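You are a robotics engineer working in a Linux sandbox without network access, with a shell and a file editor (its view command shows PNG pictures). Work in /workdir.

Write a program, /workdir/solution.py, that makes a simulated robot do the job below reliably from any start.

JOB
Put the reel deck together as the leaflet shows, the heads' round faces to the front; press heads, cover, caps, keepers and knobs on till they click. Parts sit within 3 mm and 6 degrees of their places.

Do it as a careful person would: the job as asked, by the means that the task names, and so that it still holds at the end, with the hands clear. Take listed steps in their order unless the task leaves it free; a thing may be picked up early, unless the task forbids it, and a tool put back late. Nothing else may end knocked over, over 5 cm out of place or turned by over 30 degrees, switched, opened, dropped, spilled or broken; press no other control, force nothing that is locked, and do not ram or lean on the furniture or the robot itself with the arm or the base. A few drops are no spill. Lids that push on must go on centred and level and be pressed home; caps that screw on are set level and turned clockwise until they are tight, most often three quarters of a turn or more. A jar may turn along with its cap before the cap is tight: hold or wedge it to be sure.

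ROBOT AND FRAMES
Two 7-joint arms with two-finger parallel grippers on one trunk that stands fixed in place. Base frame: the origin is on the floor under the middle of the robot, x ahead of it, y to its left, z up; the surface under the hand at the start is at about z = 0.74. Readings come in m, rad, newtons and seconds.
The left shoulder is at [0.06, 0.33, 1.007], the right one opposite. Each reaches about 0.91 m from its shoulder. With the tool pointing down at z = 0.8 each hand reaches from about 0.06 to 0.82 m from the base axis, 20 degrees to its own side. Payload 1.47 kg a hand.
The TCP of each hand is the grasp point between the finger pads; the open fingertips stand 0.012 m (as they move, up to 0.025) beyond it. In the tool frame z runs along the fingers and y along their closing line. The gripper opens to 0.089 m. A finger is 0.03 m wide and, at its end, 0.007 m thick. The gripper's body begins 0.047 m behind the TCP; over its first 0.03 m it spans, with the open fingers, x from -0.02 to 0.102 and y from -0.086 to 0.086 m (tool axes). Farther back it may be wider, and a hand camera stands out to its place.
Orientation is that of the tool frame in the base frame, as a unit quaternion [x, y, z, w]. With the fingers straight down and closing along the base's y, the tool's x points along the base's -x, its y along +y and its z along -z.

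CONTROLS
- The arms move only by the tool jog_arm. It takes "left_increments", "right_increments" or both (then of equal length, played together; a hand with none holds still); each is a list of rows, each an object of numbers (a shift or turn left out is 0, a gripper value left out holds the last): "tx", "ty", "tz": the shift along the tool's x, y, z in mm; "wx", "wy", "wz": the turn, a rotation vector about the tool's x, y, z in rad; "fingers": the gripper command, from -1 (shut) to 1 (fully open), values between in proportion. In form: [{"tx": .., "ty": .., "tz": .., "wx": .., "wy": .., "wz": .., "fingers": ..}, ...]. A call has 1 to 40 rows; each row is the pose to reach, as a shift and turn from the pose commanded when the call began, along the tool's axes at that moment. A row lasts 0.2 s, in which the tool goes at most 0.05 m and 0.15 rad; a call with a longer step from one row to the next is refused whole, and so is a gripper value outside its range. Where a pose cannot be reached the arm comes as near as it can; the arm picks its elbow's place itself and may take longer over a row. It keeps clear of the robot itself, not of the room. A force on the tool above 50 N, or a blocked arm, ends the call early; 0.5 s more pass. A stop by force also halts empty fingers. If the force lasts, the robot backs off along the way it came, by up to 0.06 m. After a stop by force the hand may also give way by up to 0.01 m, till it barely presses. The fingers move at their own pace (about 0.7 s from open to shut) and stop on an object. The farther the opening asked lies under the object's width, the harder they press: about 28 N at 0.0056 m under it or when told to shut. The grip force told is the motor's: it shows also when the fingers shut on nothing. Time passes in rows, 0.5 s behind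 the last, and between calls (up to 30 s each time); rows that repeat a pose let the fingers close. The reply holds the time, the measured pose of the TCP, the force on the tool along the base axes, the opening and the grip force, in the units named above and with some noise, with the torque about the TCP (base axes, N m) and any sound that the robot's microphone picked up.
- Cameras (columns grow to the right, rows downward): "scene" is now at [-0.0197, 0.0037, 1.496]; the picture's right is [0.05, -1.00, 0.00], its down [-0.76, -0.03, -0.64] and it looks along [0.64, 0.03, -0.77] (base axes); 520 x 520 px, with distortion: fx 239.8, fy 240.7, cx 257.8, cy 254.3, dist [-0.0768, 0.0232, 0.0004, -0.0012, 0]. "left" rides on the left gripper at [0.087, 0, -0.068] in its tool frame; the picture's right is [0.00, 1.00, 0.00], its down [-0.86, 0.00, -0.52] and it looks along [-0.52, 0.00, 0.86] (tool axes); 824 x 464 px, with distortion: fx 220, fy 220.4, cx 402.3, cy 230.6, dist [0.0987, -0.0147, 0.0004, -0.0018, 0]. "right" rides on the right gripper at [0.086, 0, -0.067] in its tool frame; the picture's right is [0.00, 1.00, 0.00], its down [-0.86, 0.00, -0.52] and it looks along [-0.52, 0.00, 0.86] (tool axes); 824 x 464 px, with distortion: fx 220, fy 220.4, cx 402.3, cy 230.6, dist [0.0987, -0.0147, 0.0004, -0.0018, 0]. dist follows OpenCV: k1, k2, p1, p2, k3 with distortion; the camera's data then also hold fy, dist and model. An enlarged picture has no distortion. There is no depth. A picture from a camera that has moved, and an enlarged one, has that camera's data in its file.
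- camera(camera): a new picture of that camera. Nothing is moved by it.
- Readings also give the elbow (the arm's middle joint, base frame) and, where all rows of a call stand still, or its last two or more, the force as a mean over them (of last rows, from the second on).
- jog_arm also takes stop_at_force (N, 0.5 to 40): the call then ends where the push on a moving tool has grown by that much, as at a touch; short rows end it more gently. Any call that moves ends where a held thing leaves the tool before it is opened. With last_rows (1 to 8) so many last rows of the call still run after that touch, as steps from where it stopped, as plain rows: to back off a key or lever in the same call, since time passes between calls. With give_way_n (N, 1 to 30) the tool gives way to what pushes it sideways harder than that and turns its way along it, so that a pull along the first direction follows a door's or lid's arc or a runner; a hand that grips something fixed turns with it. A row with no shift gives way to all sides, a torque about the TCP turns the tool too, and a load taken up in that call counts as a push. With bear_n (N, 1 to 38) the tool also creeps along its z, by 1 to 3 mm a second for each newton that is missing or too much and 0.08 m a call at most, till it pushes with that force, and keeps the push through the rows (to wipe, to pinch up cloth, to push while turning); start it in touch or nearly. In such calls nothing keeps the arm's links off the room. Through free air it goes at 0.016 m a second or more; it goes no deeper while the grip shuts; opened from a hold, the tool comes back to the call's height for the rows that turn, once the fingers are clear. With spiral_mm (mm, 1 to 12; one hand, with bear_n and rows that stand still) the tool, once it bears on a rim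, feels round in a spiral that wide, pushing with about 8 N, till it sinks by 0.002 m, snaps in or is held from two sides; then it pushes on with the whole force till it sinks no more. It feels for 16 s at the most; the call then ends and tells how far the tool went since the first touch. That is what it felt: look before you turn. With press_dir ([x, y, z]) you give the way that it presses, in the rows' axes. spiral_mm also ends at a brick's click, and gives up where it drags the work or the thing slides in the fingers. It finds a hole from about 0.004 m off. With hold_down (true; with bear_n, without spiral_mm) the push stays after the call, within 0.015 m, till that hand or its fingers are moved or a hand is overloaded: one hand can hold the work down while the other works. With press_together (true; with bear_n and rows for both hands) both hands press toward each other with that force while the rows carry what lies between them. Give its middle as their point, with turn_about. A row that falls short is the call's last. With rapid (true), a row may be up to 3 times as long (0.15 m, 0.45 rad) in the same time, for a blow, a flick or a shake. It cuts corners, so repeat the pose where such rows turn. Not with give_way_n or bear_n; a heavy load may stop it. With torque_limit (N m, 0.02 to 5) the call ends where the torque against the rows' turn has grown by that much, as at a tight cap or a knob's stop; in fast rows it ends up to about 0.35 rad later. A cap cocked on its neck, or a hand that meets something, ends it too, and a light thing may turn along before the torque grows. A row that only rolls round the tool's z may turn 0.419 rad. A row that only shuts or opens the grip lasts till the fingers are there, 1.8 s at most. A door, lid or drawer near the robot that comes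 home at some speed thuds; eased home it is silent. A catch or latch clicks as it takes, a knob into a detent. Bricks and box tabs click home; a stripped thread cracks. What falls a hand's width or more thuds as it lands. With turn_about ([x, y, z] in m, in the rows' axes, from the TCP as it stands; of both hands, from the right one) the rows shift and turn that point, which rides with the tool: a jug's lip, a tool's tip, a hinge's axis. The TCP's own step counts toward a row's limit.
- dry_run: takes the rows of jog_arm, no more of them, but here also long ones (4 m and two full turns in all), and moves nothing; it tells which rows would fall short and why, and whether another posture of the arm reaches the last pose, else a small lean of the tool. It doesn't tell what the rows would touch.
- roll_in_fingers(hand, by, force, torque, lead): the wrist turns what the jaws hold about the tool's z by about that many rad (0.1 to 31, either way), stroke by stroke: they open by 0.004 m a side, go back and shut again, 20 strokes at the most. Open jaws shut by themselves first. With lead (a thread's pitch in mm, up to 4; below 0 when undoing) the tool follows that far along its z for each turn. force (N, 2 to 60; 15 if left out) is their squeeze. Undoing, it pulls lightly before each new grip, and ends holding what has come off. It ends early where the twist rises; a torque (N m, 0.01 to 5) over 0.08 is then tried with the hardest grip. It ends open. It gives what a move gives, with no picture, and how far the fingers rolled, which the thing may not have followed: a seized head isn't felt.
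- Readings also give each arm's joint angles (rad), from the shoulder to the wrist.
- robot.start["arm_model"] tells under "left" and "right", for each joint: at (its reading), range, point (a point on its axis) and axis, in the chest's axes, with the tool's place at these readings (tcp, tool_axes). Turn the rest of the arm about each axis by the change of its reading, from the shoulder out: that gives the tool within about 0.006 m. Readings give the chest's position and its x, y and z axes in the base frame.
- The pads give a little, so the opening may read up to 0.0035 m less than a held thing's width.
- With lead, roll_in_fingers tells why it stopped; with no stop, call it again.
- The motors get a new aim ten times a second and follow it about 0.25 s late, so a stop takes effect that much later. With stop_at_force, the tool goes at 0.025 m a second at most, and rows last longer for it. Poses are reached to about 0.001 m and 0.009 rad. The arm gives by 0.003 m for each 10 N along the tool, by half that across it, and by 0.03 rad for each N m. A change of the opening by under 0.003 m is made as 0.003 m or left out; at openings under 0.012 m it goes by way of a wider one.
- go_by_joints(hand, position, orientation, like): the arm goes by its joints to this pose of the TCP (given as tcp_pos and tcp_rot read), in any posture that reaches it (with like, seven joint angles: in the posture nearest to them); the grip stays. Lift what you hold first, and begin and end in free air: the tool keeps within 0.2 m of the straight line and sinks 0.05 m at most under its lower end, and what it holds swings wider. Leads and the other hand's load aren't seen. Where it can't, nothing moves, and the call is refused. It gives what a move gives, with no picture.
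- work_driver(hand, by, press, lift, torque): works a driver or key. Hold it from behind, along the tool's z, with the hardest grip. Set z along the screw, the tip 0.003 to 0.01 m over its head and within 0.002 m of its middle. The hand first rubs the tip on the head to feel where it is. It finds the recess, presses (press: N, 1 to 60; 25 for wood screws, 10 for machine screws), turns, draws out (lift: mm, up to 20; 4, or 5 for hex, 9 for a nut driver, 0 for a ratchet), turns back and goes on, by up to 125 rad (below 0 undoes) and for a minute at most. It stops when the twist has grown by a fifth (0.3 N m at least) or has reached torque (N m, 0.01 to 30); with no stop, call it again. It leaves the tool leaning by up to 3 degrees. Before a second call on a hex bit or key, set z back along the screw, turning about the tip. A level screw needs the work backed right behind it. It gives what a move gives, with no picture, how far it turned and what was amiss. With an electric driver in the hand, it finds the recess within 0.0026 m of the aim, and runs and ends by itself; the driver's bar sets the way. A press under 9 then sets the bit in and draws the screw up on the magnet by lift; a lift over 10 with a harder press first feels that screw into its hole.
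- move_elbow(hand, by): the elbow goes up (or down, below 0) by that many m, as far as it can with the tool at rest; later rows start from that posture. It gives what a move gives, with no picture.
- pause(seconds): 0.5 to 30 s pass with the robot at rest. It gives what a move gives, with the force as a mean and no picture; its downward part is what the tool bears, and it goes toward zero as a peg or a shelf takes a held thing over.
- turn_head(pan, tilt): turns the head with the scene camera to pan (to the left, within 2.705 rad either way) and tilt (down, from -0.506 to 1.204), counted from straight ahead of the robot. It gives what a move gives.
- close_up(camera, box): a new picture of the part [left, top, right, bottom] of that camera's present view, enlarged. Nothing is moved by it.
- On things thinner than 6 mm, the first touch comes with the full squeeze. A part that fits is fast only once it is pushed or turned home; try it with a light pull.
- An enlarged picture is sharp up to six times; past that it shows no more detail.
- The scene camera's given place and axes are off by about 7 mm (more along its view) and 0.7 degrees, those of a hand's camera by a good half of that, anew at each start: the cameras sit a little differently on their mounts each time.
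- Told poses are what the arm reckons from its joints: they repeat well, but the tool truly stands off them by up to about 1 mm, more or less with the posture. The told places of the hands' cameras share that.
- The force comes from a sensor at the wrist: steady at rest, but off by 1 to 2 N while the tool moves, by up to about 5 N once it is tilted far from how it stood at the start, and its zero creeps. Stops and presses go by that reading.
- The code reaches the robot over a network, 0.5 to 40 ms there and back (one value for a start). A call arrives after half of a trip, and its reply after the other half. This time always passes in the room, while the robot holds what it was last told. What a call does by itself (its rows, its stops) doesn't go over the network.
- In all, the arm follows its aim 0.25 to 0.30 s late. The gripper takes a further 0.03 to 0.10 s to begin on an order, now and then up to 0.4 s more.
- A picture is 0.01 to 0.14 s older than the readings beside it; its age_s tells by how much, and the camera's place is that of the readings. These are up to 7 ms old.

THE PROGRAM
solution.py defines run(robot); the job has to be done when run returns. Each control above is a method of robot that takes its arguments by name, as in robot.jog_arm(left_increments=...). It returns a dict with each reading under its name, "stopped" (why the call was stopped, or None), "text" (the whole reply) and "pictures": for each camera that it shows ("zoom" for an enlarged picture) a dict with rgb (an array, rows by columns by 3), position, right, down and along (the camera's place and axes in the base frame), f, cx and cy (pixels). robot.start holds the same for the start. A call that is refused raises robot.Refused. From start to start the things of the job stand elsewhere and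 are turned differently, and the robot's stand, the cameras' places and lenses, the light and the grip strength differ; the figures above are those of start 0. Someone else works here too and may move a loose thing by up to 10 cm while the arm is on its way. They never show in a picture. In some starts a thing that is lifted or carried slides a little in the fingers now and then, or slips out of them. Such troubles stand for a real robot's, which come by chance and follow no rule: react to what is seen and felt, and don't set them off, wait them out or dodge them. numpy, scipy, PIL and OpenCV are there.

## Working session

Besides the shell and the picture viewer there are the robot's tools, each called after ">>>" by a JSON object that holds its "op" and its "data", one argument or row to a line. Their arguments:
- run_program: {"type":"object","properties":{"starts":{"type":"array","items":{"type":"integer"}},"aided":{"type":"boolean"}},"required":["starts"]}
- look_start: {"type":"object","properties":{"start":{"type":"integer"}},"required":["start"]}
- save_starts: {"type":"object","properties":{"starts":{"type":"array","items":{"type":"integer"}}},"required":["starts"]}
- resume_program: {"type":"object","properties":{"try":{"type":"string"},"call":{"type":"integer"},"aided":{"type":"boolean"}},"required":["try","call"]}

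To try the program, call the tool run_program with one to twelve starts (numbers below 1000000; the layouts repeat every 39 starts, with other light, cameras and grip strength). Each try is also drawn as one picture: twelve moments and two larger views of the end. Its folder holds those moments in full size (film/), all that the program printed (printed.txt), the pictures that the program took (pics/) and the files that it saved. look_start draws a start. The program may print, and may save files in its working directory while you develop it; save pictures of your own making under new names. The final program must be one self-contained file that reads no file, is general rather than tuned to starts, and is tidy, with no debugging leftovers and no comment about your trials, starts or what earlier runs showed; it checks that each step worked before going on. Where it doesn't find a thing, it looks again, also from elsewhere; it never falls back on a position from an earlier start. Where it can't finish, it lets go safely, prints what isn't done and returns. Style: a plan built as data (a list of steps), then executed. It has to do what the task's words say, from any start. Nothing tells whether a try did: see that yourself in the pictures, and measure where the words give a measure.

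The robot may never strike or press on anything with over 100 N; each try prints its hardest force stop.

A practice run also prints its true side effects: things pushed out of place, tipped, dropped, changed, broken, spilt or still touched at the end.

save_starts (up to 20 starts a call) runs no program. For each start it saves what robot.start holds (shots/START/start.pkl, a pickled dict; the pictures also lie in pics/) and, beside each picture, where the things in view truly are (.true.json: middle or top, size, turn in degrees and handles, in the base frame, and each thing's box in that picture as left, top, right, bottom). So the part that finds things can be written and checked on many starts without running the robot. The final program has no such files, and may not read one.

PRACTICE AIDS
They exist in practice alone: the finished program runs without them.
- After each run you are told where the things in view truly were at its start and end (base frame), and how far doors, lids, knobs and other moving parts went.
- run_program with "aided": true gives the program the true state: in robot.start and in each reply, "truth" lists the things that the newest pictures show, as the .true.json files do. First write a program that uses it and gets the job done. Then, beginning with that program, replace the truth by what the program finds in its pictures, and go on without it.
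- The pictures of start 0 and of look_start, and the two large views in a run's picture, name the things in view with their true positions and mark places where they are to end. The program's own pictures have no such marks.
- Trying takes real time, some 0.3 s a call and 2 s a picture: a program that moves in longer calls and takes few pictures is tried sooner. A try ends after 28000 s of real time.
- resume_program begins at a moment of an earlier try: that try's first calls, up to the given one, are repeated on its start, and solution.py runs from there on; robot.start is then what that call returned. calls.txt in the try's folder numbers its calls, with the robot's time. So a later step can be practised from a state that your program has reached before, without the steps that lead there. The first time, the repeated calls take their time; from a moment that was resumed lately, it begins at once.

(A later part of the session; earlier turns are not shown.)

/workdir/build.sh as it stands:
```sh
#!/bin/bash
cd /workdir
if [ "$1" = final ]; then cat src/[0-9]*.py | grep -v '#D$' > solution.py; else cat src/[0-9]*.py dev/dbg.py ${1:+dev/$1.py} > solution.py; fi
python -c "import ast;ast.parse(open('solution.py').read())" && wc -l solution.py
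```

```bash
cd /workdir; cp solution.py dev/solution_dev_033.py; ./build.sh final; grep -n "log(\|dump(\|import sys\|traceback\|truth\|open(\|pickle" solution.py | head; awk 'length>120' solution.py | wc -l; python -m pyflakes solution.py 2>&1 | head; sed -n 1,420p solution.py
```

```text
2052 solution.py
202:# Relative to the deck's plate: log(red / green), log(blue / green), their spreads, least and most brightness.
218:        self.tone = cv2.GaussianBlur(np.log(rgb.astype(np.float32) + 16), (0, 0), 0.9)
227:        k = min(1., 1.2 ** -round(np.log(grain * self.scale(point)) / np.log(1.2)))
246:        red, green, blue = np.log(colour + 0.04).transpose(2, 0, 1)
0
python3.13: No module named pyflakes
"""Puts the reel deck together. Lengths are in mm, angles in degrees, poses are 4 x 4 matrices."""
from collections import namedtuple
from contextlib import suppress
from functools import cache, cached_property, partial
from itertools import product

import cv2
import numpy as np
from scipy.ndimage import maximum_filter1d
from scipy.optimize import least_squares, linear_sum_assignment
from scipy.spatial.transform import Rotation

UP = np.array([0., 0., 1.])


# ---------------------------------------------------------------- poses

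def unit(v):
    return v / np.maximum(np.linalg.norm(v, axis=-1, keepdims=True), 1e-12)


def shift(x=0., y=0., z=0.):
    T = np.eye(4)
    T[:3, 3] = x, y, z
    return T


def turn(x=0., y=0., z=0.):
    """The turn by a rotation vector."""
    T = np.eye(4)
    T[:3, :3] = cv2.Rodrigues(np.radians([x, y, z]))[0]
    return T


def placed(T, point):
    """The pose with the axes of T at another point."""
    T = T.copy()
    T[:3, 3] = point
    return T


def moved(T, x):
    """T after a shift x[:3] and a turn x[3:] about its origin, both along the outer axes."""
    return placed(turn(*x[3:6]) @ T, T[:3, 3] + x[:3])


def inv(T):
    return np.linalg.inv(T)


def apply(T, points):
    return np.asarray(points) @ T[:3, :3].T + T[:3, 3]


def turn_of(T):
    return np.degrees(Rotation.from_matrix(T[:3, :3]).as_rotvec())


def apart(A, B):
    """The distance and the angle between two poses."""
    return np.linalg.norm(A[:3, 3] - B[:3, 3]), np.linalg.norm(turn_of(B @ inv(A)))


def between(A, B, count):
    """Evenly spaced poses from after A up to B."""
    x = np.r_[B[:3, 3] - A[:3, 3], turn_of(B @ inv(A))]
    return [moved(A, x * k / count) for k in range(1, count + 1)]


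def around(point, radius):
    return np.asarray(point) + radius * np.r_[np.eye(3), -np.eye(3)]


def angle(a, b):
    return np.degrees(np.arccos(np.clip(unit(a) @ unit(b), -1, 1)))


def swing(a, b):
    """The shortest turn that takes direction a to direction b."""
    return turn(*unit(np.cross(a, b) + 1e-9 * np.cross(a, [0.6, 0.8, 0.1])) * angle(a, b))


def heading(v):
    return np.degrees(np.arctan2(v[1], v[0]))


def tool(yaw, tilt=0., roll=0.):
    """Fingers down, the camera on the side that yaw points to; tilt raises the camera."""
    return turn(z=yaw) @ turn(x=180) @ turn(y=tilt) @ turn(x=roll)


# ---------------------------------------------------------------- shapes

class Shape:
    """Sample points on the edges and faces of a thing, and the convex pieces that it is made of."""
    SIDES = 18

    def __init__(self, *solids):
        edges, faces, pieces = ([item for solid in solids for item in solid[k]] for k in range(3))
        self.point, self.tangent, self.left, self.right, self.smooth = map(np.array, zip(*edges))
        self.spot, self.normal, self.paint = map(np.array, zip(*faces))
        self.planes = np.array([p + p[:1] * (self.SIDES + 2 - len(p)) for p in pieces])
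        self.skin = np.r_[self.point, self.spot]
        self.solids = [np.array([edge[0] for edge in solid[0]]) for solid in solids]
        self.middle = (self.point.min(0) + self.point.max(0)) / 2
        self.radius = np.linalg.norm(self.point - self.middle, axis=1).max()

    def hides(self, points, eye, margin=-0.15):
        """Which points the shape hides from an eye."""
        hidden = np.linalg.norm(np.cross(unit(points - eye), self.middle - eye), axis=1) < self.radius + 2
        n, d = self.planes[..., :3], self.planes[..., 3] + margin
        gap = (d[..., None] - n @ points[hidden].T).astype(np.float32)
        rate = gap - (d - n @ eye)[..., None].astype(np.float32)
        t = gap / np.where(np.abs(rate) < 1e-6, 1e-6, rate)
        enter = np.where(rate <= -1e-6, t, 0).max(1)
        leave = np.where(rate > -1e-6, t, 1).min(1)
        hidden[hidden] = (np.maximum(enter, 0) < np.minimum(leave, 1)).any(0)
        return hidden

    def encloses(self, points, depth):
        return (self.planes[..., :3] @ points.T < self.planes[..., 3:] - depth).all(1).any(0)

    def seen_edges(self, eye):
        ray = unit(eye - self.point)
        a, b = (ray * self.left).sum(1), (ray * self.right).sum(1)
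        index = np.flatnonzero(np.where(self.smooth, (a > 0) != (b > 0), np.maximum(a, b) > 0.03))
        return index[~self.hides(self.point[index], eye)]

    def seen_faces(self, eye):
        index = np.flatnonzero((unit(eye - self.spot) * self.normal).sum(1) > 0.25)
        return index[~self.hides(self.spot[index], eye)]


def spread(length, step):
    n = max(1, int(np.ceil(length / step)))
    return (np.arange(n) + 0.5) / n


def turned(profile, paints, at=(0, 0)):
    """A round solid. The profile (radius, z) runs from the bottom's middle round the outside to the top's."""
    edges, faces, pieces = [], [], []
    origin, profile = np.array([*at, 0.]), np.array(profile, float)
    paints = (paints.split() * len(profile))[:len(profile) - 1]

    def around(n, phase=0.):
        return [np.array([np.cos(a), np.sin(a), 0]) for a in (np.arange(n) + phase) * 2 * np.pi / n]

    normals = unit(np.diff(profile, axis=0)[:, ::-1] * [1, -1])
    for i, (a, b, (out, up)) in enumerate(zip(profile, profile[1:], normals)):
        length = np.linalg.norm(b - a)
        if i and a[0] > 0:
            smooth = normals[i - 1] @ normals[i] > 0.85 and paints[i - 1] == paints[i]
            edges += [(origin + a[0] * e + a[1] * UP, np.cross(UP, e), normals[i - 1, 0] * e + normals[i - 1, 1] * UP,
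                       out * e + up * UP, smooth) for e in around(int(np.clip(3 * a[0], 12, 72)))]
        if length > 1.6:
            for t in spread(length, max(3.5, a[0] / 5, b[0] / 5)):
                r, z = a + t * (b - a)
                faces += [(origin + r * e + z * UP, out * e + up * UP, paints[i])
                          for e in around(int(np.clip(1.6 * r, 6, 30)), t)]
        if b[1] > a[1]:
            pieces.append([[*(out * e + up * UP), (out * e + up * UP) @ origin + 0.985 * out * a[0] + up * a[1]]
                           for e in around(Shape.SIDES)] + [[0, 0, 1, b[1] + 0.1], [0, 0, -1, 0.1 - a[1]]])
        if b[1] > a[1] + 1.6:
            for t in spread(length, 2.5):
                r, z = a + t * (b - a)
                edges += [(origin + r * e + z * UP, out * UP - up * e, out * f + up * UP, out * g + up * UP, True)
                          for e, f, g in zip(around(36), around(36, -0.5), around(36, 0.5))]
    return edges, faces, pieces


def prism(corners, low, high, paint, step=2.5):
    """A solid on a convex outline that runs anticlockwise; without height, a mark on a top."""
    edges, faces = [], []
    corners = np.c_[corners, np.zeros(len(corners))]
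    sides = np.roll(corners, -1, 0) - corners
    outs = unit(np.cross(sides, UP))
    for i, (a, side, out) in enumerate(zip(corners, sides, outs)):
        length = np.linalg.norm(side)
        for t in spread(length, step):
            edges.append((a + t * side + high * UP, side / length, UP, out if high > low else UP, False))
            if high > low:
                edges.append((a + t * side + low * UP, side / length, -UP, out, False))
        if high > low:
            edges += [(a + (low + t * (high - low)) * UP, UP, outs[i - 1], out, outs[i - 1] @ out > 0.6)
                      for t in spread(high - low, step)]
            faces += [(a + s * side + (low + t * (high - low)) * UP, out, paint)
                      for s in spread(length, 1.5 * step) for t in spread(high - low, 1.5 * step)]
    first, size, reach = corners.min(0), np.ptp(corners, axis=0), (outs * corners).sum(1)
    grid = [first + size * [s, t, 0] for s in spread(size[0], 1.5 * step) for t in spread(size[1], 1.5 * step)]
    for z, out in [(high, UP), (low, -UP)][:2 if high > low else 1]:
        faces += [(p + z * UP, out, paint) for p in grid if (outs @ p < reach - 0.5).all()]
    planes = np.c_[outs, reach].tolist() + [[0, 0, 1, high + 0.1], [0, 0, -1, 0.1 - low]]
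    return edges, faces, [planes] if high > low else []


def oblong(length, width, at=(0, 0)):
    return np.array([(-1, -1), (1, -1), (1, 1), (-1, 1)]) * [length / 2, width / 2] + at


# ---------------------------------------------------------------- pictures and fitting

# Relative to the deck's plate: log(red / green), log(blue / green), their spreads, least and most brightness.
PAINTS = {
    'white': (0.03, 0.05, 0.15, 0.15, 0.48, 9), 'black': (0.08, 0, 0.4, 0.35, -9, 0.44),
    'metal': (0.02, 0.06, 0.18, 0.17, 0.36, 9), 'brass': (0.14, -0.65, 0.27, 0.42, 0.3, 9),
    'orange': (0.62, -0.68, 0.24, 0.38, 0.25, 9), 'red': (0.88, 0, 0.26, 0.25, 0.3, 9),
    'blue': (-0.35, 0.5, 0.3, 0.3, 0.15, 9), 'green': (-0.3, 0, 0.17, 0.2, 0.1, 0.75),
    'mat': (0.5, 0.02, 0.17, 0.14, 0.2, 9), 'wood': (0.17, -0.28, 0.13, 0.17, 0.35, 9),
    'hub': (0.05, 0, 0.3, 0.35, -9, 0.62), 'any': (0, 0, 9, 9, -9, 9)}
TURNS = 8


class Picture:
    """A picture without distortion, the pose of its camera, and the colour that the deck's plate has in it."""

    def __init__(self, rgb, f, centre, pose, white=(200., 200., 200.)):
        self.rgb, self.f, self.centre, self.pose, self.white = rgb, f, np.array(centre), pose, np.float32(white)
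        self.tone = cv2.GaussianBlur(np.log(rgb.astype(np.float32) + 16), (0, 0), 0.9)
        self.size, self.own, self.hidden_by, self.shrunk = np.array(rgb.shape[1::-1]), [], [], {}

    def scale(self, point):
        """Pixels to the mm at a point."""
        return self.f / apply(inv(self.pose), point)[2]

    def coarse(self, point, grain):
        """The picture with pixels no finer than `grain` mm at a point."""
        k = min(1., 1.2 ** -round(np.log(grain * self.scale(point)) / np.log(1.2)))
        if k == 1:
            return self
        if k not in self.shrunk:
            rgb = cv2.resize(self.rgb, None, fx=k, fy=k, interpolation=cv2.INTER_AREA)
            self.shrunk[k] = Picture(rgb, k * self.f, k * (self.centre + 0.5) - 0.5, self.pose, self.white)
        self.shrunk[k].pose, self.shrunk[k].hidden_by = self.pose, self.hidden_by
        return self.shrunk[k]

    @cached_property
    def layers(self):
        """Maps from 0 to 255: an edge is near (one for each way that it runs), then each paint shows."""
        gx, gy = (cv2.Sobel(self.tone, -1, *order) / 8 for order in ((1, 0), (0, 1)))
        slopes = [np.linalg.norm(gx * np.cos(a) + gy * np.sin(a), axis=2) for a in np.arange(TURNS) * np.pi / TURNS]
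        layers = []
        for k, slope in enumerate(slopes):
            clear = np.maximum(slope - 1.2 * slopes[k - TURNS // 2] - 0.012, 0)
            layers.append(cv2.GaussianBlur(clear / (clear + 0.03), (0, 0), 0.7))
        colour = self.rgb.astype(np.float32) / self.white
        red, green, blue = np.log(colour + 0.04).transpose(2, 0, 1)
        light, glare = colour.max(2), self.rgb[..., 1] > 249
        for name, (a, b, da, db, dark, bright) in PAINTS.items():
            hue = np.exp(-0.5 * (((red - green - a) / da) ** 2 + ((blue - green - b) / db) ** 2) ** 2)
            layers.append(hue * np.clip(0.5 + 7 * np.minimum(light - dark, bright - light), 0, 1))
            layers[-1][glare] = 0.85 * (name in ('white', 'metal', 'brass'))
        return np.array([np.uint8(255 * layer + 0.5) for layer in layers])

    def paint(self, name):
        return self.layers[TURNS + list(PAINTS).index(name)] / np.float32(255)

    def paints(self, names):
        return np.max([self.paint(name) for name in names], axis=0)

    @staticmethod
    def at(image, pixels):
        u, v = np.clip(np.rint(pixels), 0, np.array(image.shape[1::-1]) - 1).astype(int).T
        return image[v, u]

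    def read(self, image, points):
        return self.at(image, self.project(points))

    def pixels(self, local):
        return local[..., :2] / np.maximum(local[..., 2:], 1) * self.f + self.centre

    def project(self, points):
        return self.pixels(apply(inv(self.pose), points))

    def on_level(self, pixels, z):
        slopes = (np.reshape(pixels, (-1, 2)) - self.centre) / self.f
        ray = np.c_[slopes, np.ones(len(slopes))] @ self.pose[:3, :3].T
        return self.pose[:3, 3] + ray * ((z - self.pose[2, 3]) / ray[:, 2:])

    def shows(self, points, border=3):
        """Which points of the room lie in the picture and behind nothing that is known."""
        uv = self.project(points)
        seen = ((uv > border) & (uv < self.size - border)).all(1)
        for shape, pose in self.hidden_by:
            back = inv(pose)
            seen[seen] = ~shape.hides(apply(back, points[seen]), apply(back, self.pose[:3, 3]), 0.6)
        return seen

    def behind(self, others, point, radius):
        """Notes which of the (shape, pose) pairs may hide something within a radius of a point."""
        ray = unit(point - self.pose[:3, 3])
        self.hidden_by = self.own + [
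            (shape, pose) for shape, pose in others
            if np.linalg.norm(np.cross(ray, apply(pose, shape.middle) - point)) < shape.radius + radius]
        return self

    def outline(self, shape, pose):
        """The edge samples in view: their numbers, pixels and normals."""
        index = shape.seen_edges(apply(inv(pose), self.pose[:3, 3]))
        index = index[self.shows(apply(pose, shape.point[index]))]
        uv = self.project(apply(pose, shape.point[index]))
        along = self.project(apply(pose, shape.point[index] + 0.1 * shape.tangent[index])) - uv
        return index, uv, unit(along)[:, ::-1] * [1, -1]

    def nearest_edges(self, uv, normal, reach):
        """How far along its normal each sample finds a clear edge, and how clear that is (0 to 1)."""
        steps = np.arange(-np.ceil(reach) - 2, np.ceil(reach) + 3)
        line = uv[:, None] + steps[:, None] * normal[:, None]
        side = normal[:, None, ::-1] * [1, -1]
        rows = [cv2.remap(self.tone, (line + k * side).astype(np.float32), None, cv2.INTER_LINEAR,
                          borderMode=cv2.BORDER_REPLICATE) for k in (-1.5, 0, 1.5)]
        profile = sum(rows) / 3
        slope = np.linalg.norm(profile[:, 2:] - profile[:, :-2], axis=2) / 2
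        skew = np.linalg.norm(rows[2] - rows[0], axis=2)[:, 2:-2] / 3
        a, b, c = slope[:, :-2], slope[:, 1:-1], slope[:, 2:]
        offset = steps[2:-2] + (a - c) / np.minimum(2 * (a - 2 * b + c), -1e-6)
        clear = np.where((b >= a) & (b > c), np.maximum(b - 1.5 * skew - 0.012, 0), 0)
        clear /= clear + 0.04
        best = np.arange(len(uv)), (clear * np.exp(-(offset / reach) ** 2)).argmax(1)
        return np.clip(offset[best], -reach - 1, reach + 1), clear[best]

    def match(self, shape, pose, offsets=np.zeros((1, 3)), samples=70):
        """How well (0 to 1) edges and paints agree with a shape at a pose, for each offset of that pose."""
        edges, _, normal = self.outline(shape, pose)
        faces = shape.seen_faces(apply(inv(pose), self.pose[:3, 3]))
        faces = faces[self.shows(apply(pose, shape.spot[faces]))]
        if len(edges) < 10 or len(faces) < 5:
            return np.zeros(len(offsets))
        ways = np.rint(np.arctan2(normal[:, 1], normal[:, 0]) * TURNS / np.pi).astype(int) % TURNS
        ray, out = unit(pose[:3, 3] - self.pose[:3, 3]), shape.normal[faces] @ pose[:3, :3].T
        mirrors_ground = (shape.paint[faces] == 'metal') & (ray[2] - 2 * (out @ ray) * out[:, 2] < 0)
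        paints = TURNS + np.array([list(PAINTS).index(p) for p in np.where(mirrors_ground, 'any', shape.paint[faces])])
        back, score = inv(self.pose), 1
        offsets = (offsets @ back[:3, :3].T).astype(np.float32)
        for points, layer, power in ((shape.point[edges], ways, 0), (shape.spot[faces], paints, -0.5)):
            keep = np.linspace(0, len(points) - 1, min(samples, len(points))).astype(int)
            local, layer = apply(back @ pose, points[keep]).astype(np.float32), layer[keep]
            uv = np.clip(self.pixels(local + offsets[:, None]) + 0.5, 0, self.size - 1).astype(int)
            weight = np.bincount(layer)[layer] ** float(power) * np.where(layer == len(self.layers) - 1, 1e-6, 1)
            score = score * (self.layers[layer, uv[..., 1], uv[..., 0]] @ weight / weight.sum())
        return np.sqrt(score) / 255


def search(picture, shape, poses, offsets, keep=1, samples=70):
    """The best of all poses at all offsets, as (score, pose)."""
    scores = np.array([picture.match(shape, pose, offsets, samples) for pose in poses])
    best = np.argsort(-scores.max(1))[:keep]
    return [(scores[k].max(), shift(*offsets[scores[k].argmax()]) @ poses[k]) for k in best]


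def grid(reach, step):
    """Level offsets within a reach."""
    x, y = np.meshgrid(*[np.arange(-(reach // step), reach // step + 1) * step] * 2)
    return np.c_[x.ravel(), y.ravel(), 0 * x.ravel()][np.hypot(x, y).ravel() <= reach]


def fit(scene, sigma, reaches):
    """The parameters that lay the shapes' edges on the pictures' edges, and the share of edges found.

    scene(x) lists (picture, camera pose, shape, pose); sigma is the expected size of each parameter."""
    sigma = np.array(sigma, float)
    x, support = np.zeros(len(sigma)), 0.
    for reach in reaches:
        matches, weight = [], []
        for picture, camera, shape, pose in scene(x):
            picture.pose = camera
            index, uv, normal = picture.outline(shape, pose)
            scale = picture.f / np.linalg.norm(pose[:3, 3] - camera[:3, 3])
            offset, clear = picture.nearest_edges(uv, normal, max(1.5, reach * scale)) if len(uv) else ([], [])
            matches.append((index, uv + np.reshape(offset, (-1, 1)) * normal, normal / scale))
            weight.append(clear)
        weight = np.concatenate(weight)
        if len(weight) < 12:
            return x, 0.

        def misses(x):
            return np.concatenate([
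                ((picture.pixels(apply(inv(camera) @ pose, shape.point[index])) - goal) * normal).sum(1)
                for (picture, camera, shape, pose), (index, goal, normal) in zip(scene(x), matches)])

        miss = misses(x)
        J = np.array([(misses(x + 0.01 * e) - miss) / 0.01 for e in np.eye(len(x))]).T
        step = np.zeros(len(x))
        for width in (0.7 * reach, 0.4 * reach, 0.3 * reach, 0.3 * reach):
            w = weight / (1 + ((miss + J @ step) / width) ** 2) ** 2 / (3 * width) ** 2
            step = -np.linalg.solve(J.T @ (w[:, None] * J) + np.diag(sigma ** -2), J.T @ (w * miss) + x / sigma ** 2)
        x = x + step
        support = np.mean(weight * np.exp(-((miss + J @ step) / reach) ** 2))
    for picture, camera, _, _ in scene(x):
        picture.pose = camera
    return x, support


def fit_pose(pictures, shape, pose, reaches=(1.5, 1, 0.6, 0.4, 0.4), sigma=(8, 8, 8, 20, 20, 20)):
    x, support = fit(lambda x: [(p, p.pose, shape, moved(pose, x)) for p in pictures], sigma, reaches)
    return moved(pose, x), support


# ---------------------------------------------------------------- the kit and the deck

TABLE, TRAY, DECK_TOP = 740., 749., 795.

# width and zone: across and along the part where it is gripped.
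Part = namedtuple('Part', 'name shape height width zone round clicks')


def head(name, paint):
    outline = [(9, -10), (9, 10), (-3, 10), (-7.55, 5.75), (-9, 0), (-7.55, -5.75), (-3, -10)]
    shape = Shape(prism(oblong(7.4, 11.5), 0, 8.1, 'brass'), prism(outline, 8.1, 23.2, 'metal'),
                  prism(outline, 23.2, 28, paint))
    return Part(name, shape, 28, 20, (8, 28), False, True)


def reel(name, paint):
    shape = Shape(turned([(0, 0), (63.4, 0), (63.4, 0.9), (50, 0.9)], paint),
                  turned([(0, 10.1), (63.4, 10.1), (63.4, 11), (46, 11), (22, 11)], f'any any {paint} any'),
                  turned([(22, 11), (16.9, 11), (16.9, 22.7), (16.5, 23), (4.2, 23), (0, 23)], 'any hub hub hub black'))
    return Part(name, shape, 23, 34, (11, 23), True, False)


ERASE, RECORD, PLAY = head('erase head', 'black'), head('record head', 'red'), head('play head', 'blue')
```

>>> {"op": "run_program", "data": {
  "starts": [26,27,28,29],
  "aided": false
}}

```text
start 26: the program ran to its end; ended at 972 s after 566 calls; force stops 0; side effects: none; picture: runs/034_start26/film.png
truly, at the start (base frame, m): reel deck middle [0.61, -0.05, 0.792], turned -90.0 degrees; reel platter middle [0.638, 0.177, 0.755], turned 150.0 degrees; full reel middle [0.677, 0.353, 0.76], turned -171.0 degrees; guide roller middle [0.53, 0.175, 0.756], turned -90.0 degrees; reel platter middle [0.676, -0.256, 0.755], turned 122.0 degrees; empty reel middle [0.657, -0.424, 0.76], turned -171.0 degrees; guide roller middle [0.526, 0.256, 0.756], turned 179.0 degrees; pinch roller middle [0.483, 0.144, 0.756], turned -54.0 degrees; reel keeper middle [0.458, 0.194, 0.758], turned 56.0 degrees; black knob middle [0.606, 0.251, 0.758], turned -152.0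 degrees; reel keeper middle [0.411, -0.359, 0.758], turned 103.0 degrees; black knob middle [0.499, 0.362, 0.758], turned -147.0 degrees; roller cap middle [0.441, 0.139, 0.755], turned -85.0 degrees; roller cap middle [0.488, 0.301, 0.755], turned -162.0 degrees; roller cap middle [0.549, 0.348, 0.755], turned -34.0 degrees; erase head middle [0.53, -0.456, 0.758], turned -126.0 degrees
truly, at the end (base frame, m): reel deck middle [0.61, -0.05, 0.792], turned -90.0 degrees; reel platter middle [0.652, 0.025, 0.803], turned -117.0 degrees; full reel middle [0.652, 0.025, 0.82], turned -92.0 degrees; guide roller middle [0.565, 0.074, 0.814], turned 44.0 degrees; reel platter middle [0.652, -0.125, 0.803], turned -17.0 degrees; empty reel middle [0.652, -0.125, 0.82], turned 68.0 degrees; guide roller middle [0.565, -0.174, 0.814], turned -78.0 degrees; pinch roller middle [0.527, -0.138, 0.814], turned 170.0 degrees; reel keeper middle [0.652, 0.025, 0.843], turned 13.0 degrees; black knob middle [0.52, 0.074, 0.807], turned -75.0 degrees; reel keeper middle [0.652, -0.125, 0.843], turned -110.0 degrees; black knob middle [0.52, -0.179, 0.807], turned 32.0 degrees; roller cap middle [0.527, -0.138, 0.828], turned 131.0 degrees; roller cap middle [0.565, 0.074, 0.828], turned 6.0 degrees; roller cap middle [0.565, -0.174, 0.828], turned 65.0 degrees; erase head middle [0.552, -0.014, 0.81], turned -90.0 degrees
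The reel deck is put together.

start 27: the program ran to its end; ended at 850 s after 513 calls; force stops 0; side effects: none; picture: runs/034_start27/film.png
truly, at the start (base frame, m): reel deck middle [0.665, 0.056, 0.792], turned -84.0 degrees; reel platter middle [0.785, 0.28, 0.755], turned -90.0 degrees; full reel middle [0.788, 0.41, 0.76], turned 107.0 degrees; guide roller middle [0.637, 0.393, 0.756], turned -30.0 degrees; reel platter middle [0.771, -0.165, 0.755], turned -81.0 degrees; empty reel middle [0.745, -0.327, 0.76], turned -92.0 degrees; guide roller middle [0.571, 0.333, 0.756], turned -46.0 degrees; pinch roller middle [0.555, 0.275, 0.756], turned -90.0 degrees; reel keeper middle [0.63, 0.339, 0.758], turned 137.0 degrees; black knob middle [0.672, 0.481, 0.758], turned -88.0 degrees; reel keeper middle [0.69, -0.157, 0.758], turned -175.0 degrees; black knob middle [0.626, 0.29, 0.758], turned -15.0 degrees; roller cap middle [0.672, 0.255, 0.755], turned 102.0 degrees; roller cap middle [0.694, 0.286, 0.755], turned -160.0 degrees; roller cap middle [0.59, 0.288, 0.755], turned 176.0 degrees; erase head middle [0.62, -0.356, 0.758], turned -85.0 degrees
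truly, at the end (base frame, m): reel deck middle [0.665, 0.056, 0.792], turned -84.0 degrees; reel platter middle [0.699, 0.135, 0.803], turned -119.0 degrees; full reel middle [0.699, 0.135, 0.82], turned 80.0 degrees; guide roller middle [0.633, -0.072, 0.814], turned -153.0 degrees; reel platter middle [0.714, -0.015, 0.803], turned -86.0 degrees; empty reel middle [0.715, -0.014, 0.82], turned -91.0 degrees; guide roller middle [0.608, 0.175, 0.814], turned 86.0 degrees; pinch roller middle [0.591, -0.04, 0.814], turned -95.0 degrees; reel keeper middle [0.699, 0.135, 0.843], turned -100.0 degrees; black knob middle [0.588, -0.081, 0.807], turned -76.0 degrees; reel keeper middle [0.714, -0.014, 0.843], turned -175.0 degrees; black knob middle [0.563, 0.171, 0.807], turned 105.0 degrees; roller cap middle [0.591, -0.04, 0.828], turned 79.0 degrees; roller cap middle [0.633, -0.072, 0.828], turned 54.0 degrees; roller cap middle [0.608, 0.175, 0.828], turned -154.0 degrees; erase head middle [0.603, 0.087, 0.81], turned -84.0 degrees
The reel deck is put together.

start 28: the program ran to its end; ended at 852 s after 516 calls; force stops 0; side effects: none; picture: runs/034_start28/film.png
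truly, at the start (base frame, m): reel deck middle [0.698, -0.052, 0.792], turned -95.0 degrees; reel platter middle [0.785, 0.18, 0.755], turned -90.0 degrees; full reel middle [0.75, 0.315, 0.76], turned -90.0 degrees; guide roller middle [0.664, 0.158, 0.756], turned 136.0 degrees; reel platter middle [0.798, -0.267, 0.755], turned 82.0 degrees; empty reel middle [0.743, -0.417, 0.76], turned -89.0 degrees; guide roller middle [0.696, 0.214, 0.756], turned -150.0 degrees; pinch roller middle [0.536, 0.311, 0.756], turned 30.0 degrees; reel keeper middle [0.705, 0.175, 0.758], turned -90.0 degrees; black knob middle [0.545, 0.186, 0.758], turned 51.0 degrees; reel keeper middle [0.619, -0.462, 0.758], turned 66.0 degrees; black knob middle [0.61, 0.376, 0.758], turned -127.0 degrees; roller cap middle [0.646, 0.271, 0.755], turned -12.0 degrees; roller cap middle [0.705, 0.407, 0.746], turned -17.0 degrees; roller cap middle [0.594, 0.199, 0.755], turned 161.0 degrees; erase head middle [0.623, -0.398, 0.765], turned -89.0 degrees
truly, at the end (base frame, m): reel deck middle [0.698, -0.052, 0.792], turned -95.0 degrees; reel platter middle [0.746, 0.019, 0.803], turned -93.0 degrees; full reel middle [0.745, 0.019, 0.82], turned -107.0 degrees; guide roller middle [0.664, 0.076, 0.814], turned -164.0 degrees; reel platter middle [0.733, -0.13, 0.803], turned 29.0 degrees; empty reel middle [0.733, -0.13, 0.82], turned 89.0 degrees; guide roller middle [0.642, -0.171, 0.814], turned 69.0 degrees; pinch roller middle [0.607, -0.132, 0.814], turned -145.0 degrees; reel keeper middle [0.746, 0.019, 0.843], turned -90.0 degrees; black knob middle [0.619, 0.079, 0.807], turned 131.0 degrees; reel keeper middle [0.733, -0.13, 0.843], turned 82.0 degrees; black knob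 middle [0.597, -0.173, 0.807], turned -27.0 degrees; roller cap middle [0.663, 0.076, 0.828], turned -78.0 degrees; roller cap middle [0.642, -0.172, 0.828], turned -150.0 degrees; roller cap middle [0.607, -0.132, 0.828], turned -81.0 degrees; erase head middle [0.643, -0.011, 0.81], turned -95.0 degrees
The reel deck is put together.

start 29: the program ran to its end; ended at 1243 s after 728 calls; force stops 0; side effects: none; picture: runs/034_start29/film.png
truly, at the start (base frame, m): reel deck middle [0.698, -0.052, 0.792], turned -86.0 degrees; reel platter middle [0.897, 0.221, 0.746], turned -99.0 degrees; full reel middle [0.742, 0.29, 0.76], turned -6.0 degrees; guide roller middle [0.708, 0.159, 0.756], turned 174.0 degrees; reel platter middle [0.729, -0.28, 0.755], turned -126.0 degrees; empty reel middle [0.75, -0.415, 0.76], turned -90.0 degrees; guide roller middle [0.583, 0.204, 0.756], turned 87.0 degrees; pinch roller middle [0.551, 0.4, 0.754], turned -6.0 degrees; reel keeper middle [0.591, 0.33, 0.758], turned 79.0 degrees; black knob middle [0.543, 0.259, 0.758], turned -81.0 degrees; reel keeper middle [0.491, -0.239, 0.751], turned 64.0 degrees; black knob middle [0.637, 0.406, 0.754], turned -115.0 degrees; roller cap middle [0.603, 0.149, 0.755], turned -96.0 degrees; roller cap middle [0.748, 0.389, 0.755], turned 7.0 degrees; roller cap middle [0.638, 0.178, 0.755], turned -47.0 degrees; erase head middle [0.63, -0.395, 0.765], turned -90.0 degrees
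truly, at the end (base frame, m): reel deck middle [0.698, -0.052, 0.792], turned -86.0 degrees; reel platter middle [0.735, 0.026, 0.803], turned -170.0 degrees; full reel middle [0.734, 0.026, 0.82], turned -29.0 degrees; guide roller middle [0.644, 0.069, 0.814], turned 70.0 degrees; empty reel middle [0.745, -0.123, 0.82], turned -69.0 degrees; guide roller middle [0.662, -0.178, 0.814], turned -162.0 degrees; pinch roller middle [0.621, -0.145, 0.814], turned 119.0 degrees; reel keeper middle [0.734, 0.026, 0.843], turned 50.0 degrees; black knob middle [0.599, 0.066, 0.807], turned -142.0 degrees; reel keeper middle [0.745, -0.123, 0.843], turned -87.0 degrees; black knob middle [0.617, -0.187, 0.807], turned 28.0 degrees; roller cap middle [0.621, -0.145, 0.828], turned -131.0 degrees; roller cap middle [0.662, -0.179, 0.828], turned -46.0 degrees; roller cap middle [0.644, 0.069, 0.828], turned -129.0 degrees; head cover middle [0.64, -0.056, 0.824], turned 94.0 degrees
The reel deck is put together.
```

View /workdir/runs/034_start26/film.png

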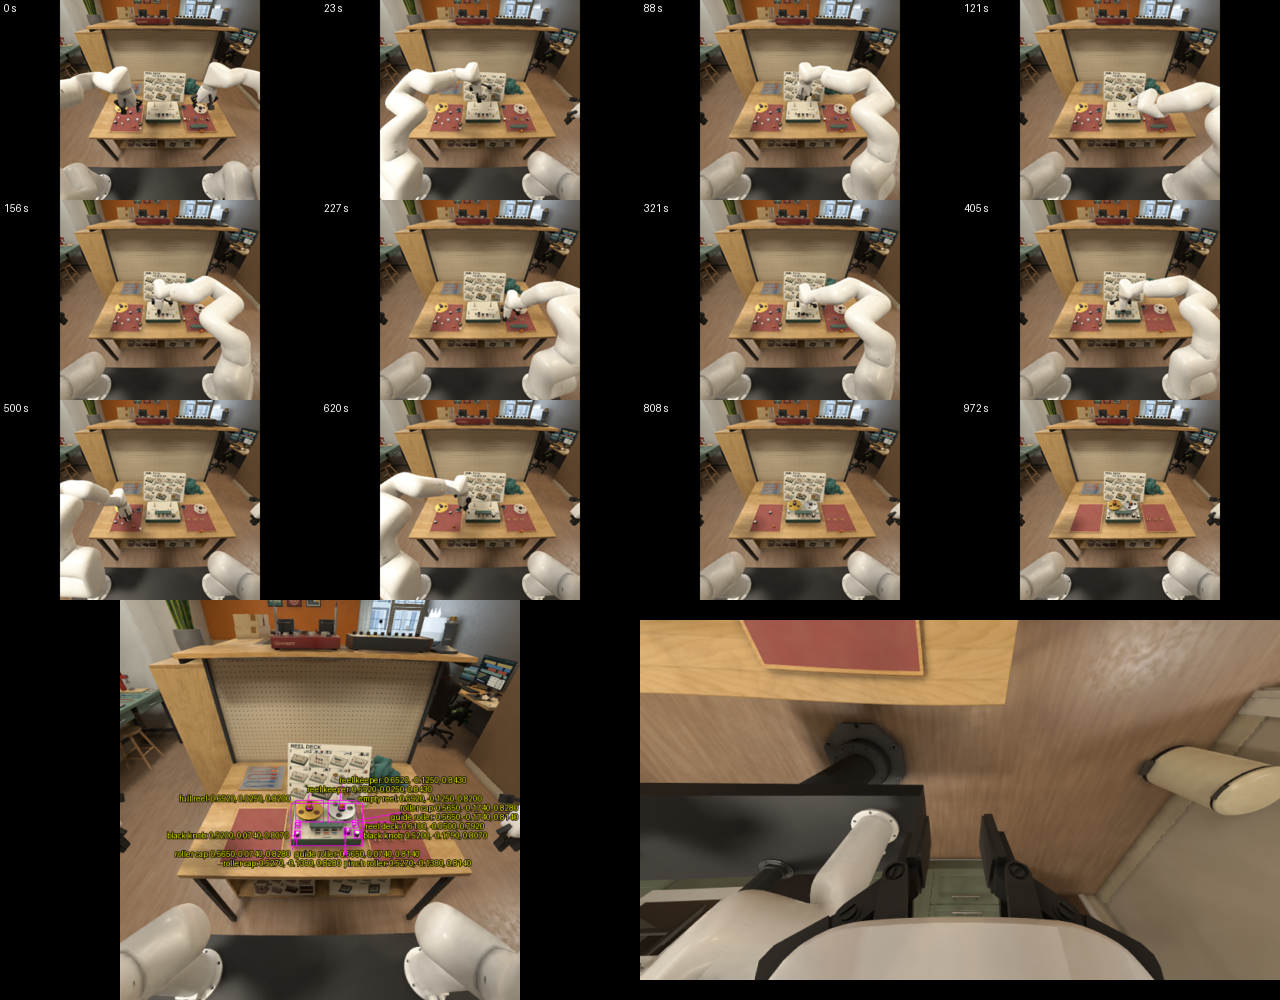

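View /workdir/runs/034_start29/film.png

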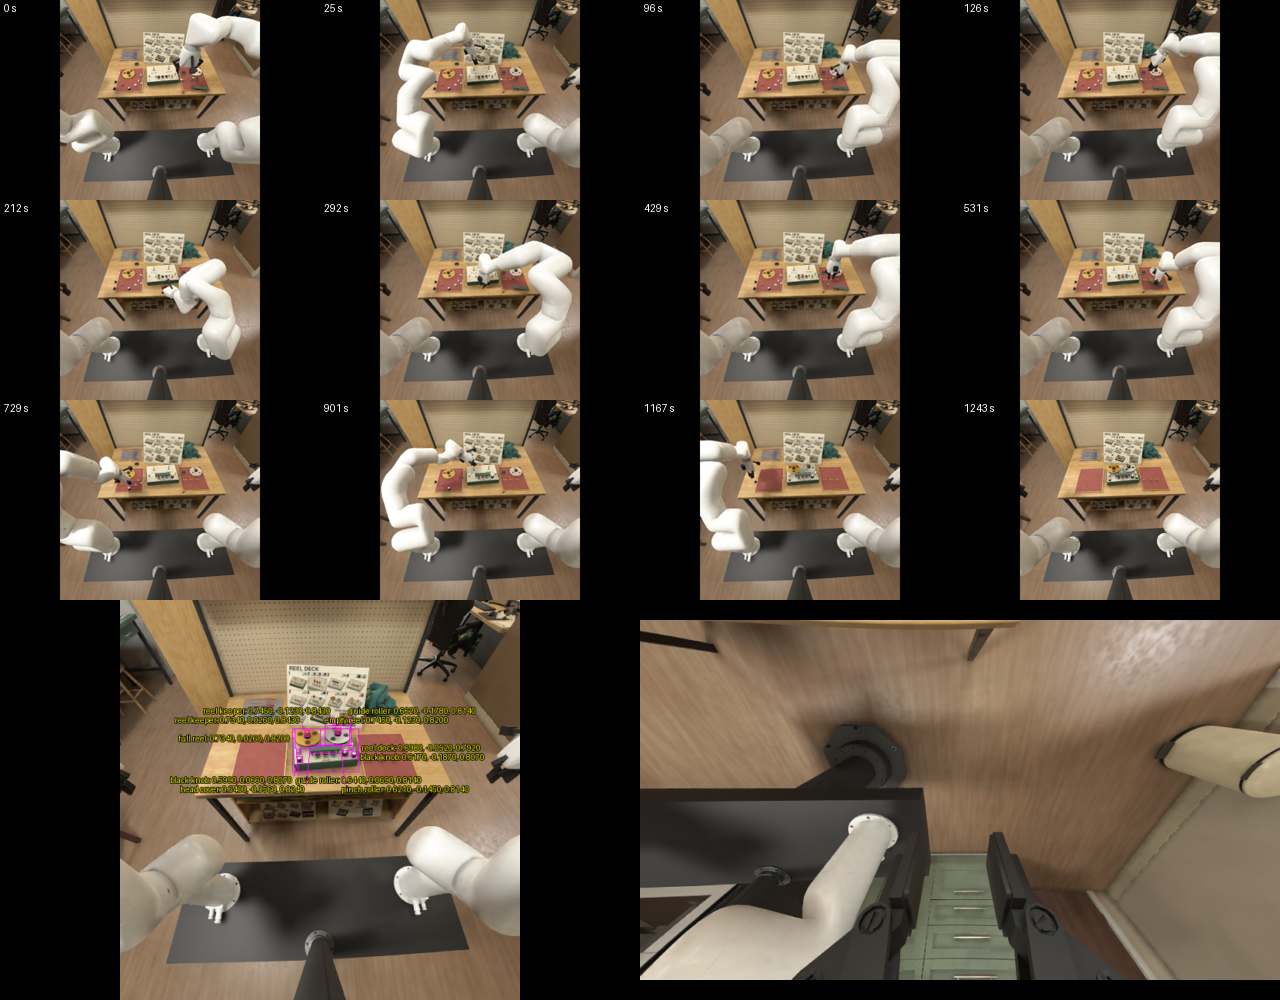

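```bash
cd /workdir; cp solution.py dev/solution_final_034.py; for s in 26 27 28 29; do echo "== $s"; ls runs/034_start$s; cat runs/034_start$s/printed.txt; ls runs/034_start$s/pics | wc -l; done; head -30 runs/034_start29/calls.txt
```

```text
== 26
calls.txt
film
film.png
pics
printed.txt
solution.py
The reel deck is put together.
184
== 27
calls.txt
film
film.png
pics
printed.txt
solution.py
The reel deck is put together.
172
== 28
calls.txt
film
film.png
pics
printed.txt
solution.py
The reel deck is put together.
192
== 29
calls.txt
film
film.png
pics
printed.txt
solution.py
The reel deck is put together.
290
1 4.3 s go_by_joints
2 7.6 s go_by_joints
3 7.6 s close_up
4 9.1 s close_up
5 9.1 s close_up
6 9.1 s close_up
7 9.1 s close_up
8 9.2 s close_up
9 9.2 s close_up
10 9.2 s close_up
11 9.2 s close_up
12 9.2 s close_up
13 9.3 s close_up
14 13.2 s go_by_joints
15 15.8 s go_by_joints
16 16.6 s jog_arm
17 16.6 s close_up
18 18.4 s go_by_joints
19 19.2 s jog_arm
20 19.2 s close_up
21 21.5 s go_by_joints
22 22.3 s jog_arm
23 22.3 s close_up
24 25.1 s go_by_joints
25 25.9 s jog_arm
26 25.9 s close_up
27 27.7 s go_by_joints
28 28.5 s jog_arm
29 28.5 s close_up
30 38.8 s go_by_joints
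```

```bash
cd /workdir; ls runs/034_start29/pics | head -40; cat runs/034_start29/pics/$(ls runs/034_start29/pics | grep json | sed -n 20p); python - <<'E'
import re
for s in (26,27,28,29):
    L=[l.split() for l in open(f'runs/034_start{s}/calls.txt')]
    ab={'go_by_joints':'G','jog_arm':'j','close_up':'c','dry_run':'d','pause':'p','camera':'C','turn_head':'H','move_elbow':'E'}
    out=''
    for l in L:
        if int(l[0])%50==1: out+=f'\n{l[0]:>4} {l[1]:>7} '
        out+=ab.get(l[3],'?')+('' if len(l)==4 else '['+' '.join(l[4:])+']')
    print(s,out)
E
```

```text
000_left.json
000_left.png
000_right.json
000_right.png
000_scene.json
000_scene.png
004_zoom.json
004_zoom.png
005_zoom.json
005_zoom.png
006_zoom.json
006_zoom.png
007_zoom.json
007_zoom.png
008_zoom.json
008_zoom.png
009_zoom.json
009_zoom.png
010_zoom.json
010_zoom.png
011_zoom.json
011_zoom.png
012_zoom.json
012_zoom.png
013_zoom.json
013_zoom.png
014_zoom.json
014_zoom.png
019_zoom.json
019_zoom.png
023_zoom.json
023_zoom.png
026_zoom.json
026_zoom.png
030_zoom.json
030_zoom.png
033_zoom.json
033_zoom.png
040_zoom.json
040_zoom.png
{"position": [0.65, -0.1789, 1.009], "right": [-0.9675, 0.2531, 0.0021], "down": [0.192, 0.7282, 0.6579], "along": [0.165, 0.6368, -0.7531], "f": 382.4, "cx": 475.4, "cy": 369.8, "age_s": 0.029}26 
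   1     3.0 GGcccccccccccGGjcGjcGjcGjcGjcGGGjcGjcGjcGjcGjcjGjc
  51    93.4 jjcjGjjcjjjjjGGGjjjjjGjjcjGjjcjjjjjjcjjjjjjjGjjcjG
 101   185.6 jjcjGjjcjjjjjjjjjGjjcjGjjcjjcjjjjjjjjjjGjjcjGjjcjj
 151   302.8 jjjjcjjjjjjjGjjcjGjjcjjjjjjjjcjjjjjjjGjjcjjcjjjjjj
 201   383.9 cjjjjjjjjjjjjjjjjjjGjGjcjjcjjcjjjjjjjcjjjjjjGjjcjj
 251   458.7 cjjjjjjjcjjjjjjGjjcjGjjcjjjjjjjcjjjjjjGjjcjjcjGjjc
 301   536.5 jjjjjjjcjjjjjjjGjjcjGjjcjjjjjjjcjjjjjjjGjjcjGjjcjj
 351   614.6 jjjjjcjjjjjjjGjjcjGjjcjjjjjjcjjjjjjGGjGjcjjcjGjjcj
 401   698.3 jjjjjjcjjjjjjGjGjcGjcjGjjcjjjjjjcjjjjjjGGjGjcjGjjc
 451   779.1 jjjjjjjcjjjjjjGjGjcjjcjjjjjjcjjjjjjjGGjGjcjjcjGjjc
 501   863.7 jjjjjjjcjjjjjjjGjGjcjGjjcjjjjjjcjjjjjjjGjjcjGjjcjj
 551   946.2 jjjjjcjjjjjjjGG
27 
   1     3.0 GGcccccccccccGjcGjcGjcGjcGjcGGGjcGjcGjcGjcGjcjGjcG
  51    97.8 jcjGjjcjjjjjjjjjjGGjjcjGjjcjjjjjjcjjjjjjjGjjcjjcjj
 101   186.7 jjjjcjjjjjjjGjjcjjcjjjjjjcjjjjjjjGjjcjjcjjcjjjjjjc
 151   263.4 jjjjjjjjjjjjjjjjjjGGjGjcjGjjcjjjjjjcjjjjjjGjjcjjcj
 201   355.6 jjjjjjcjjjjjjjGjjcjGjjcjjjjjjjjcjjjjjjGjjcjGjjcjjj
 251   439.2 jjjcjjjjjjjGjjcjGjjcjjjjjjcjjjjjjjGjjcjGjjcjjjjjjj
 301   513.1 cjjjjjjjGjjcjGjjcjjjjjjcjjjjjjGjGjcGjcjGjjcjjjjjjc
 351   592.4 jjjjjjGGjGjcGjcjGjjcjjjjjjcjjjjjjGjGjcjjcjjjjjjcjj
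 401   678.6 jjjjjGGjGjcjGjjcjjjjjjjcjjjjjjjGjGjcGjcjGjjcjjjjjj
 451   754.2 cjjjjjjjGGjGjcjGjjcjjjjjjjcjjjjjjjGjjcjjcjGjjcjjjj
 501   829.4 jjjcjjjjjjjGG
28 
   1     3.0 GGcccccccccccGGjcGjcGjcGjcGjcGGGjcGjcGjcGjcGjcjGjc
  51    93.3 jGjjcjjjjjjjcjjjjjjjGjjcjjcjjjjjjcjjjjjjjGjjcjjcjj
 101   176.7 jjjjcjjjjjjjGjjcjjcjGjjcjjjjjjjcjjjjjjjjjjjjjjjjjj
 151   256.1 jGjGjcjGjjcjGjjcjjjjjjjjcjjjjjjGjjcjGjjcjjcGcccccc
 201   338.2 ccccjGjcjGjjcjjcjjjjjjcjjjjjjGjjcjGjjcjjcjjjjjjjcj
 251   419.0 jjjjjGjjcjjcjjjjjjjcjjjjjjjGjjcjGjjcjjjjjjcjjjjjjj
 301   495.1 GjjcjGjjcjjjjjjjcjjjjjjjjjGjjcjjcjjjjjjcjjjjjjGGjG
 351   576.9 jcGjcjjcjjjjjjjjcjjjjjjGjGjcjjcjjjjjjcjjjjjjGGjGjc
 401   665.4 jGjjcjjjjjjjcjjjjjjGjGjcjjcjjjjjjcjjjjjjjGGjGjcjjc
 451   741.1 jjjjjjjcjjjjjjjGjGjcjGjjcjjjjjjcjjjjjjjjGjjcjGjjcj
 501   823.6 jjjjjjcjjjjjjjGG
29 
   1     4.3 GGcccccccccccGGjcGjcGjcGjcGjcGGGjcGjcGjcGjcGjcjGjc
  51    95.6 jjcjjjjjjjcjjjjjjjGjjcjjcjGjjcjjjjjjjjjjjjjcGjcjjc
 101   200.9 jjjjjjjjjjGjjcjGjjcjjjjjjjGccccccccccGjcjjcjGjjcjj
 151   289.2 cjjcjjjjjjjcjjjjjjjGjjcGjcjjcjjjjjjjGccccccccccjGj
 201   387.6 cjjcjjcjjjjjjjjjGjcjjcjjcjjjjjjjjjjGjjcjGjjcjjjjjj
 251   491.7 jcjjjjjjjGjjcjjcjjcjGjjcjjjjjjjjjjcjjcjjjjjjjcjjjj
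 301   581.1 jjjjjjjjjjjjjjjjGjGjcjjcjGjjcjjjjjjjjjjGjjcjGjGjjc
 351   663.0 jjjjjjjcjjjjjjjGjGjcjGjjcjjjjjjcjjjjjjGjjcjGjjcjjj
 401   738.1 jjjjcjjjjjjGjjcjjcjjjjjjcjjjjjjjGjjcjGjjcjjcGccccc
 451   805.6 cccccjGjcjGjjcjjjjjjcjjjjjjjGjjcGjcjGjjcjjjjjjjcjj
 501   874.1 jjjjjGjjcjjcjjjjjjcjjjjjjGjGjcjjcjjjjjjcjjjjjjGjGj
 551   957.2 cjjcjjjjjjcjjjjjjGGjGjcjjcjjjjjjcjjjjjjGjGjcjGjjcj
 601  1035.7 jjjjjcjjjjjjjGGjGjcjjcjGjjcjjjjjjjjjjGGjcjjcjjjjjj
 651  1117.0 cjjjjjjjGjGjcjjcjjjjjjcjjjjjjjGjjcjjcjGjjcjjjjjjjj
 701  1200.4 jjjcGGjGjjcjjjjjjjcjjjjjjjjG
```

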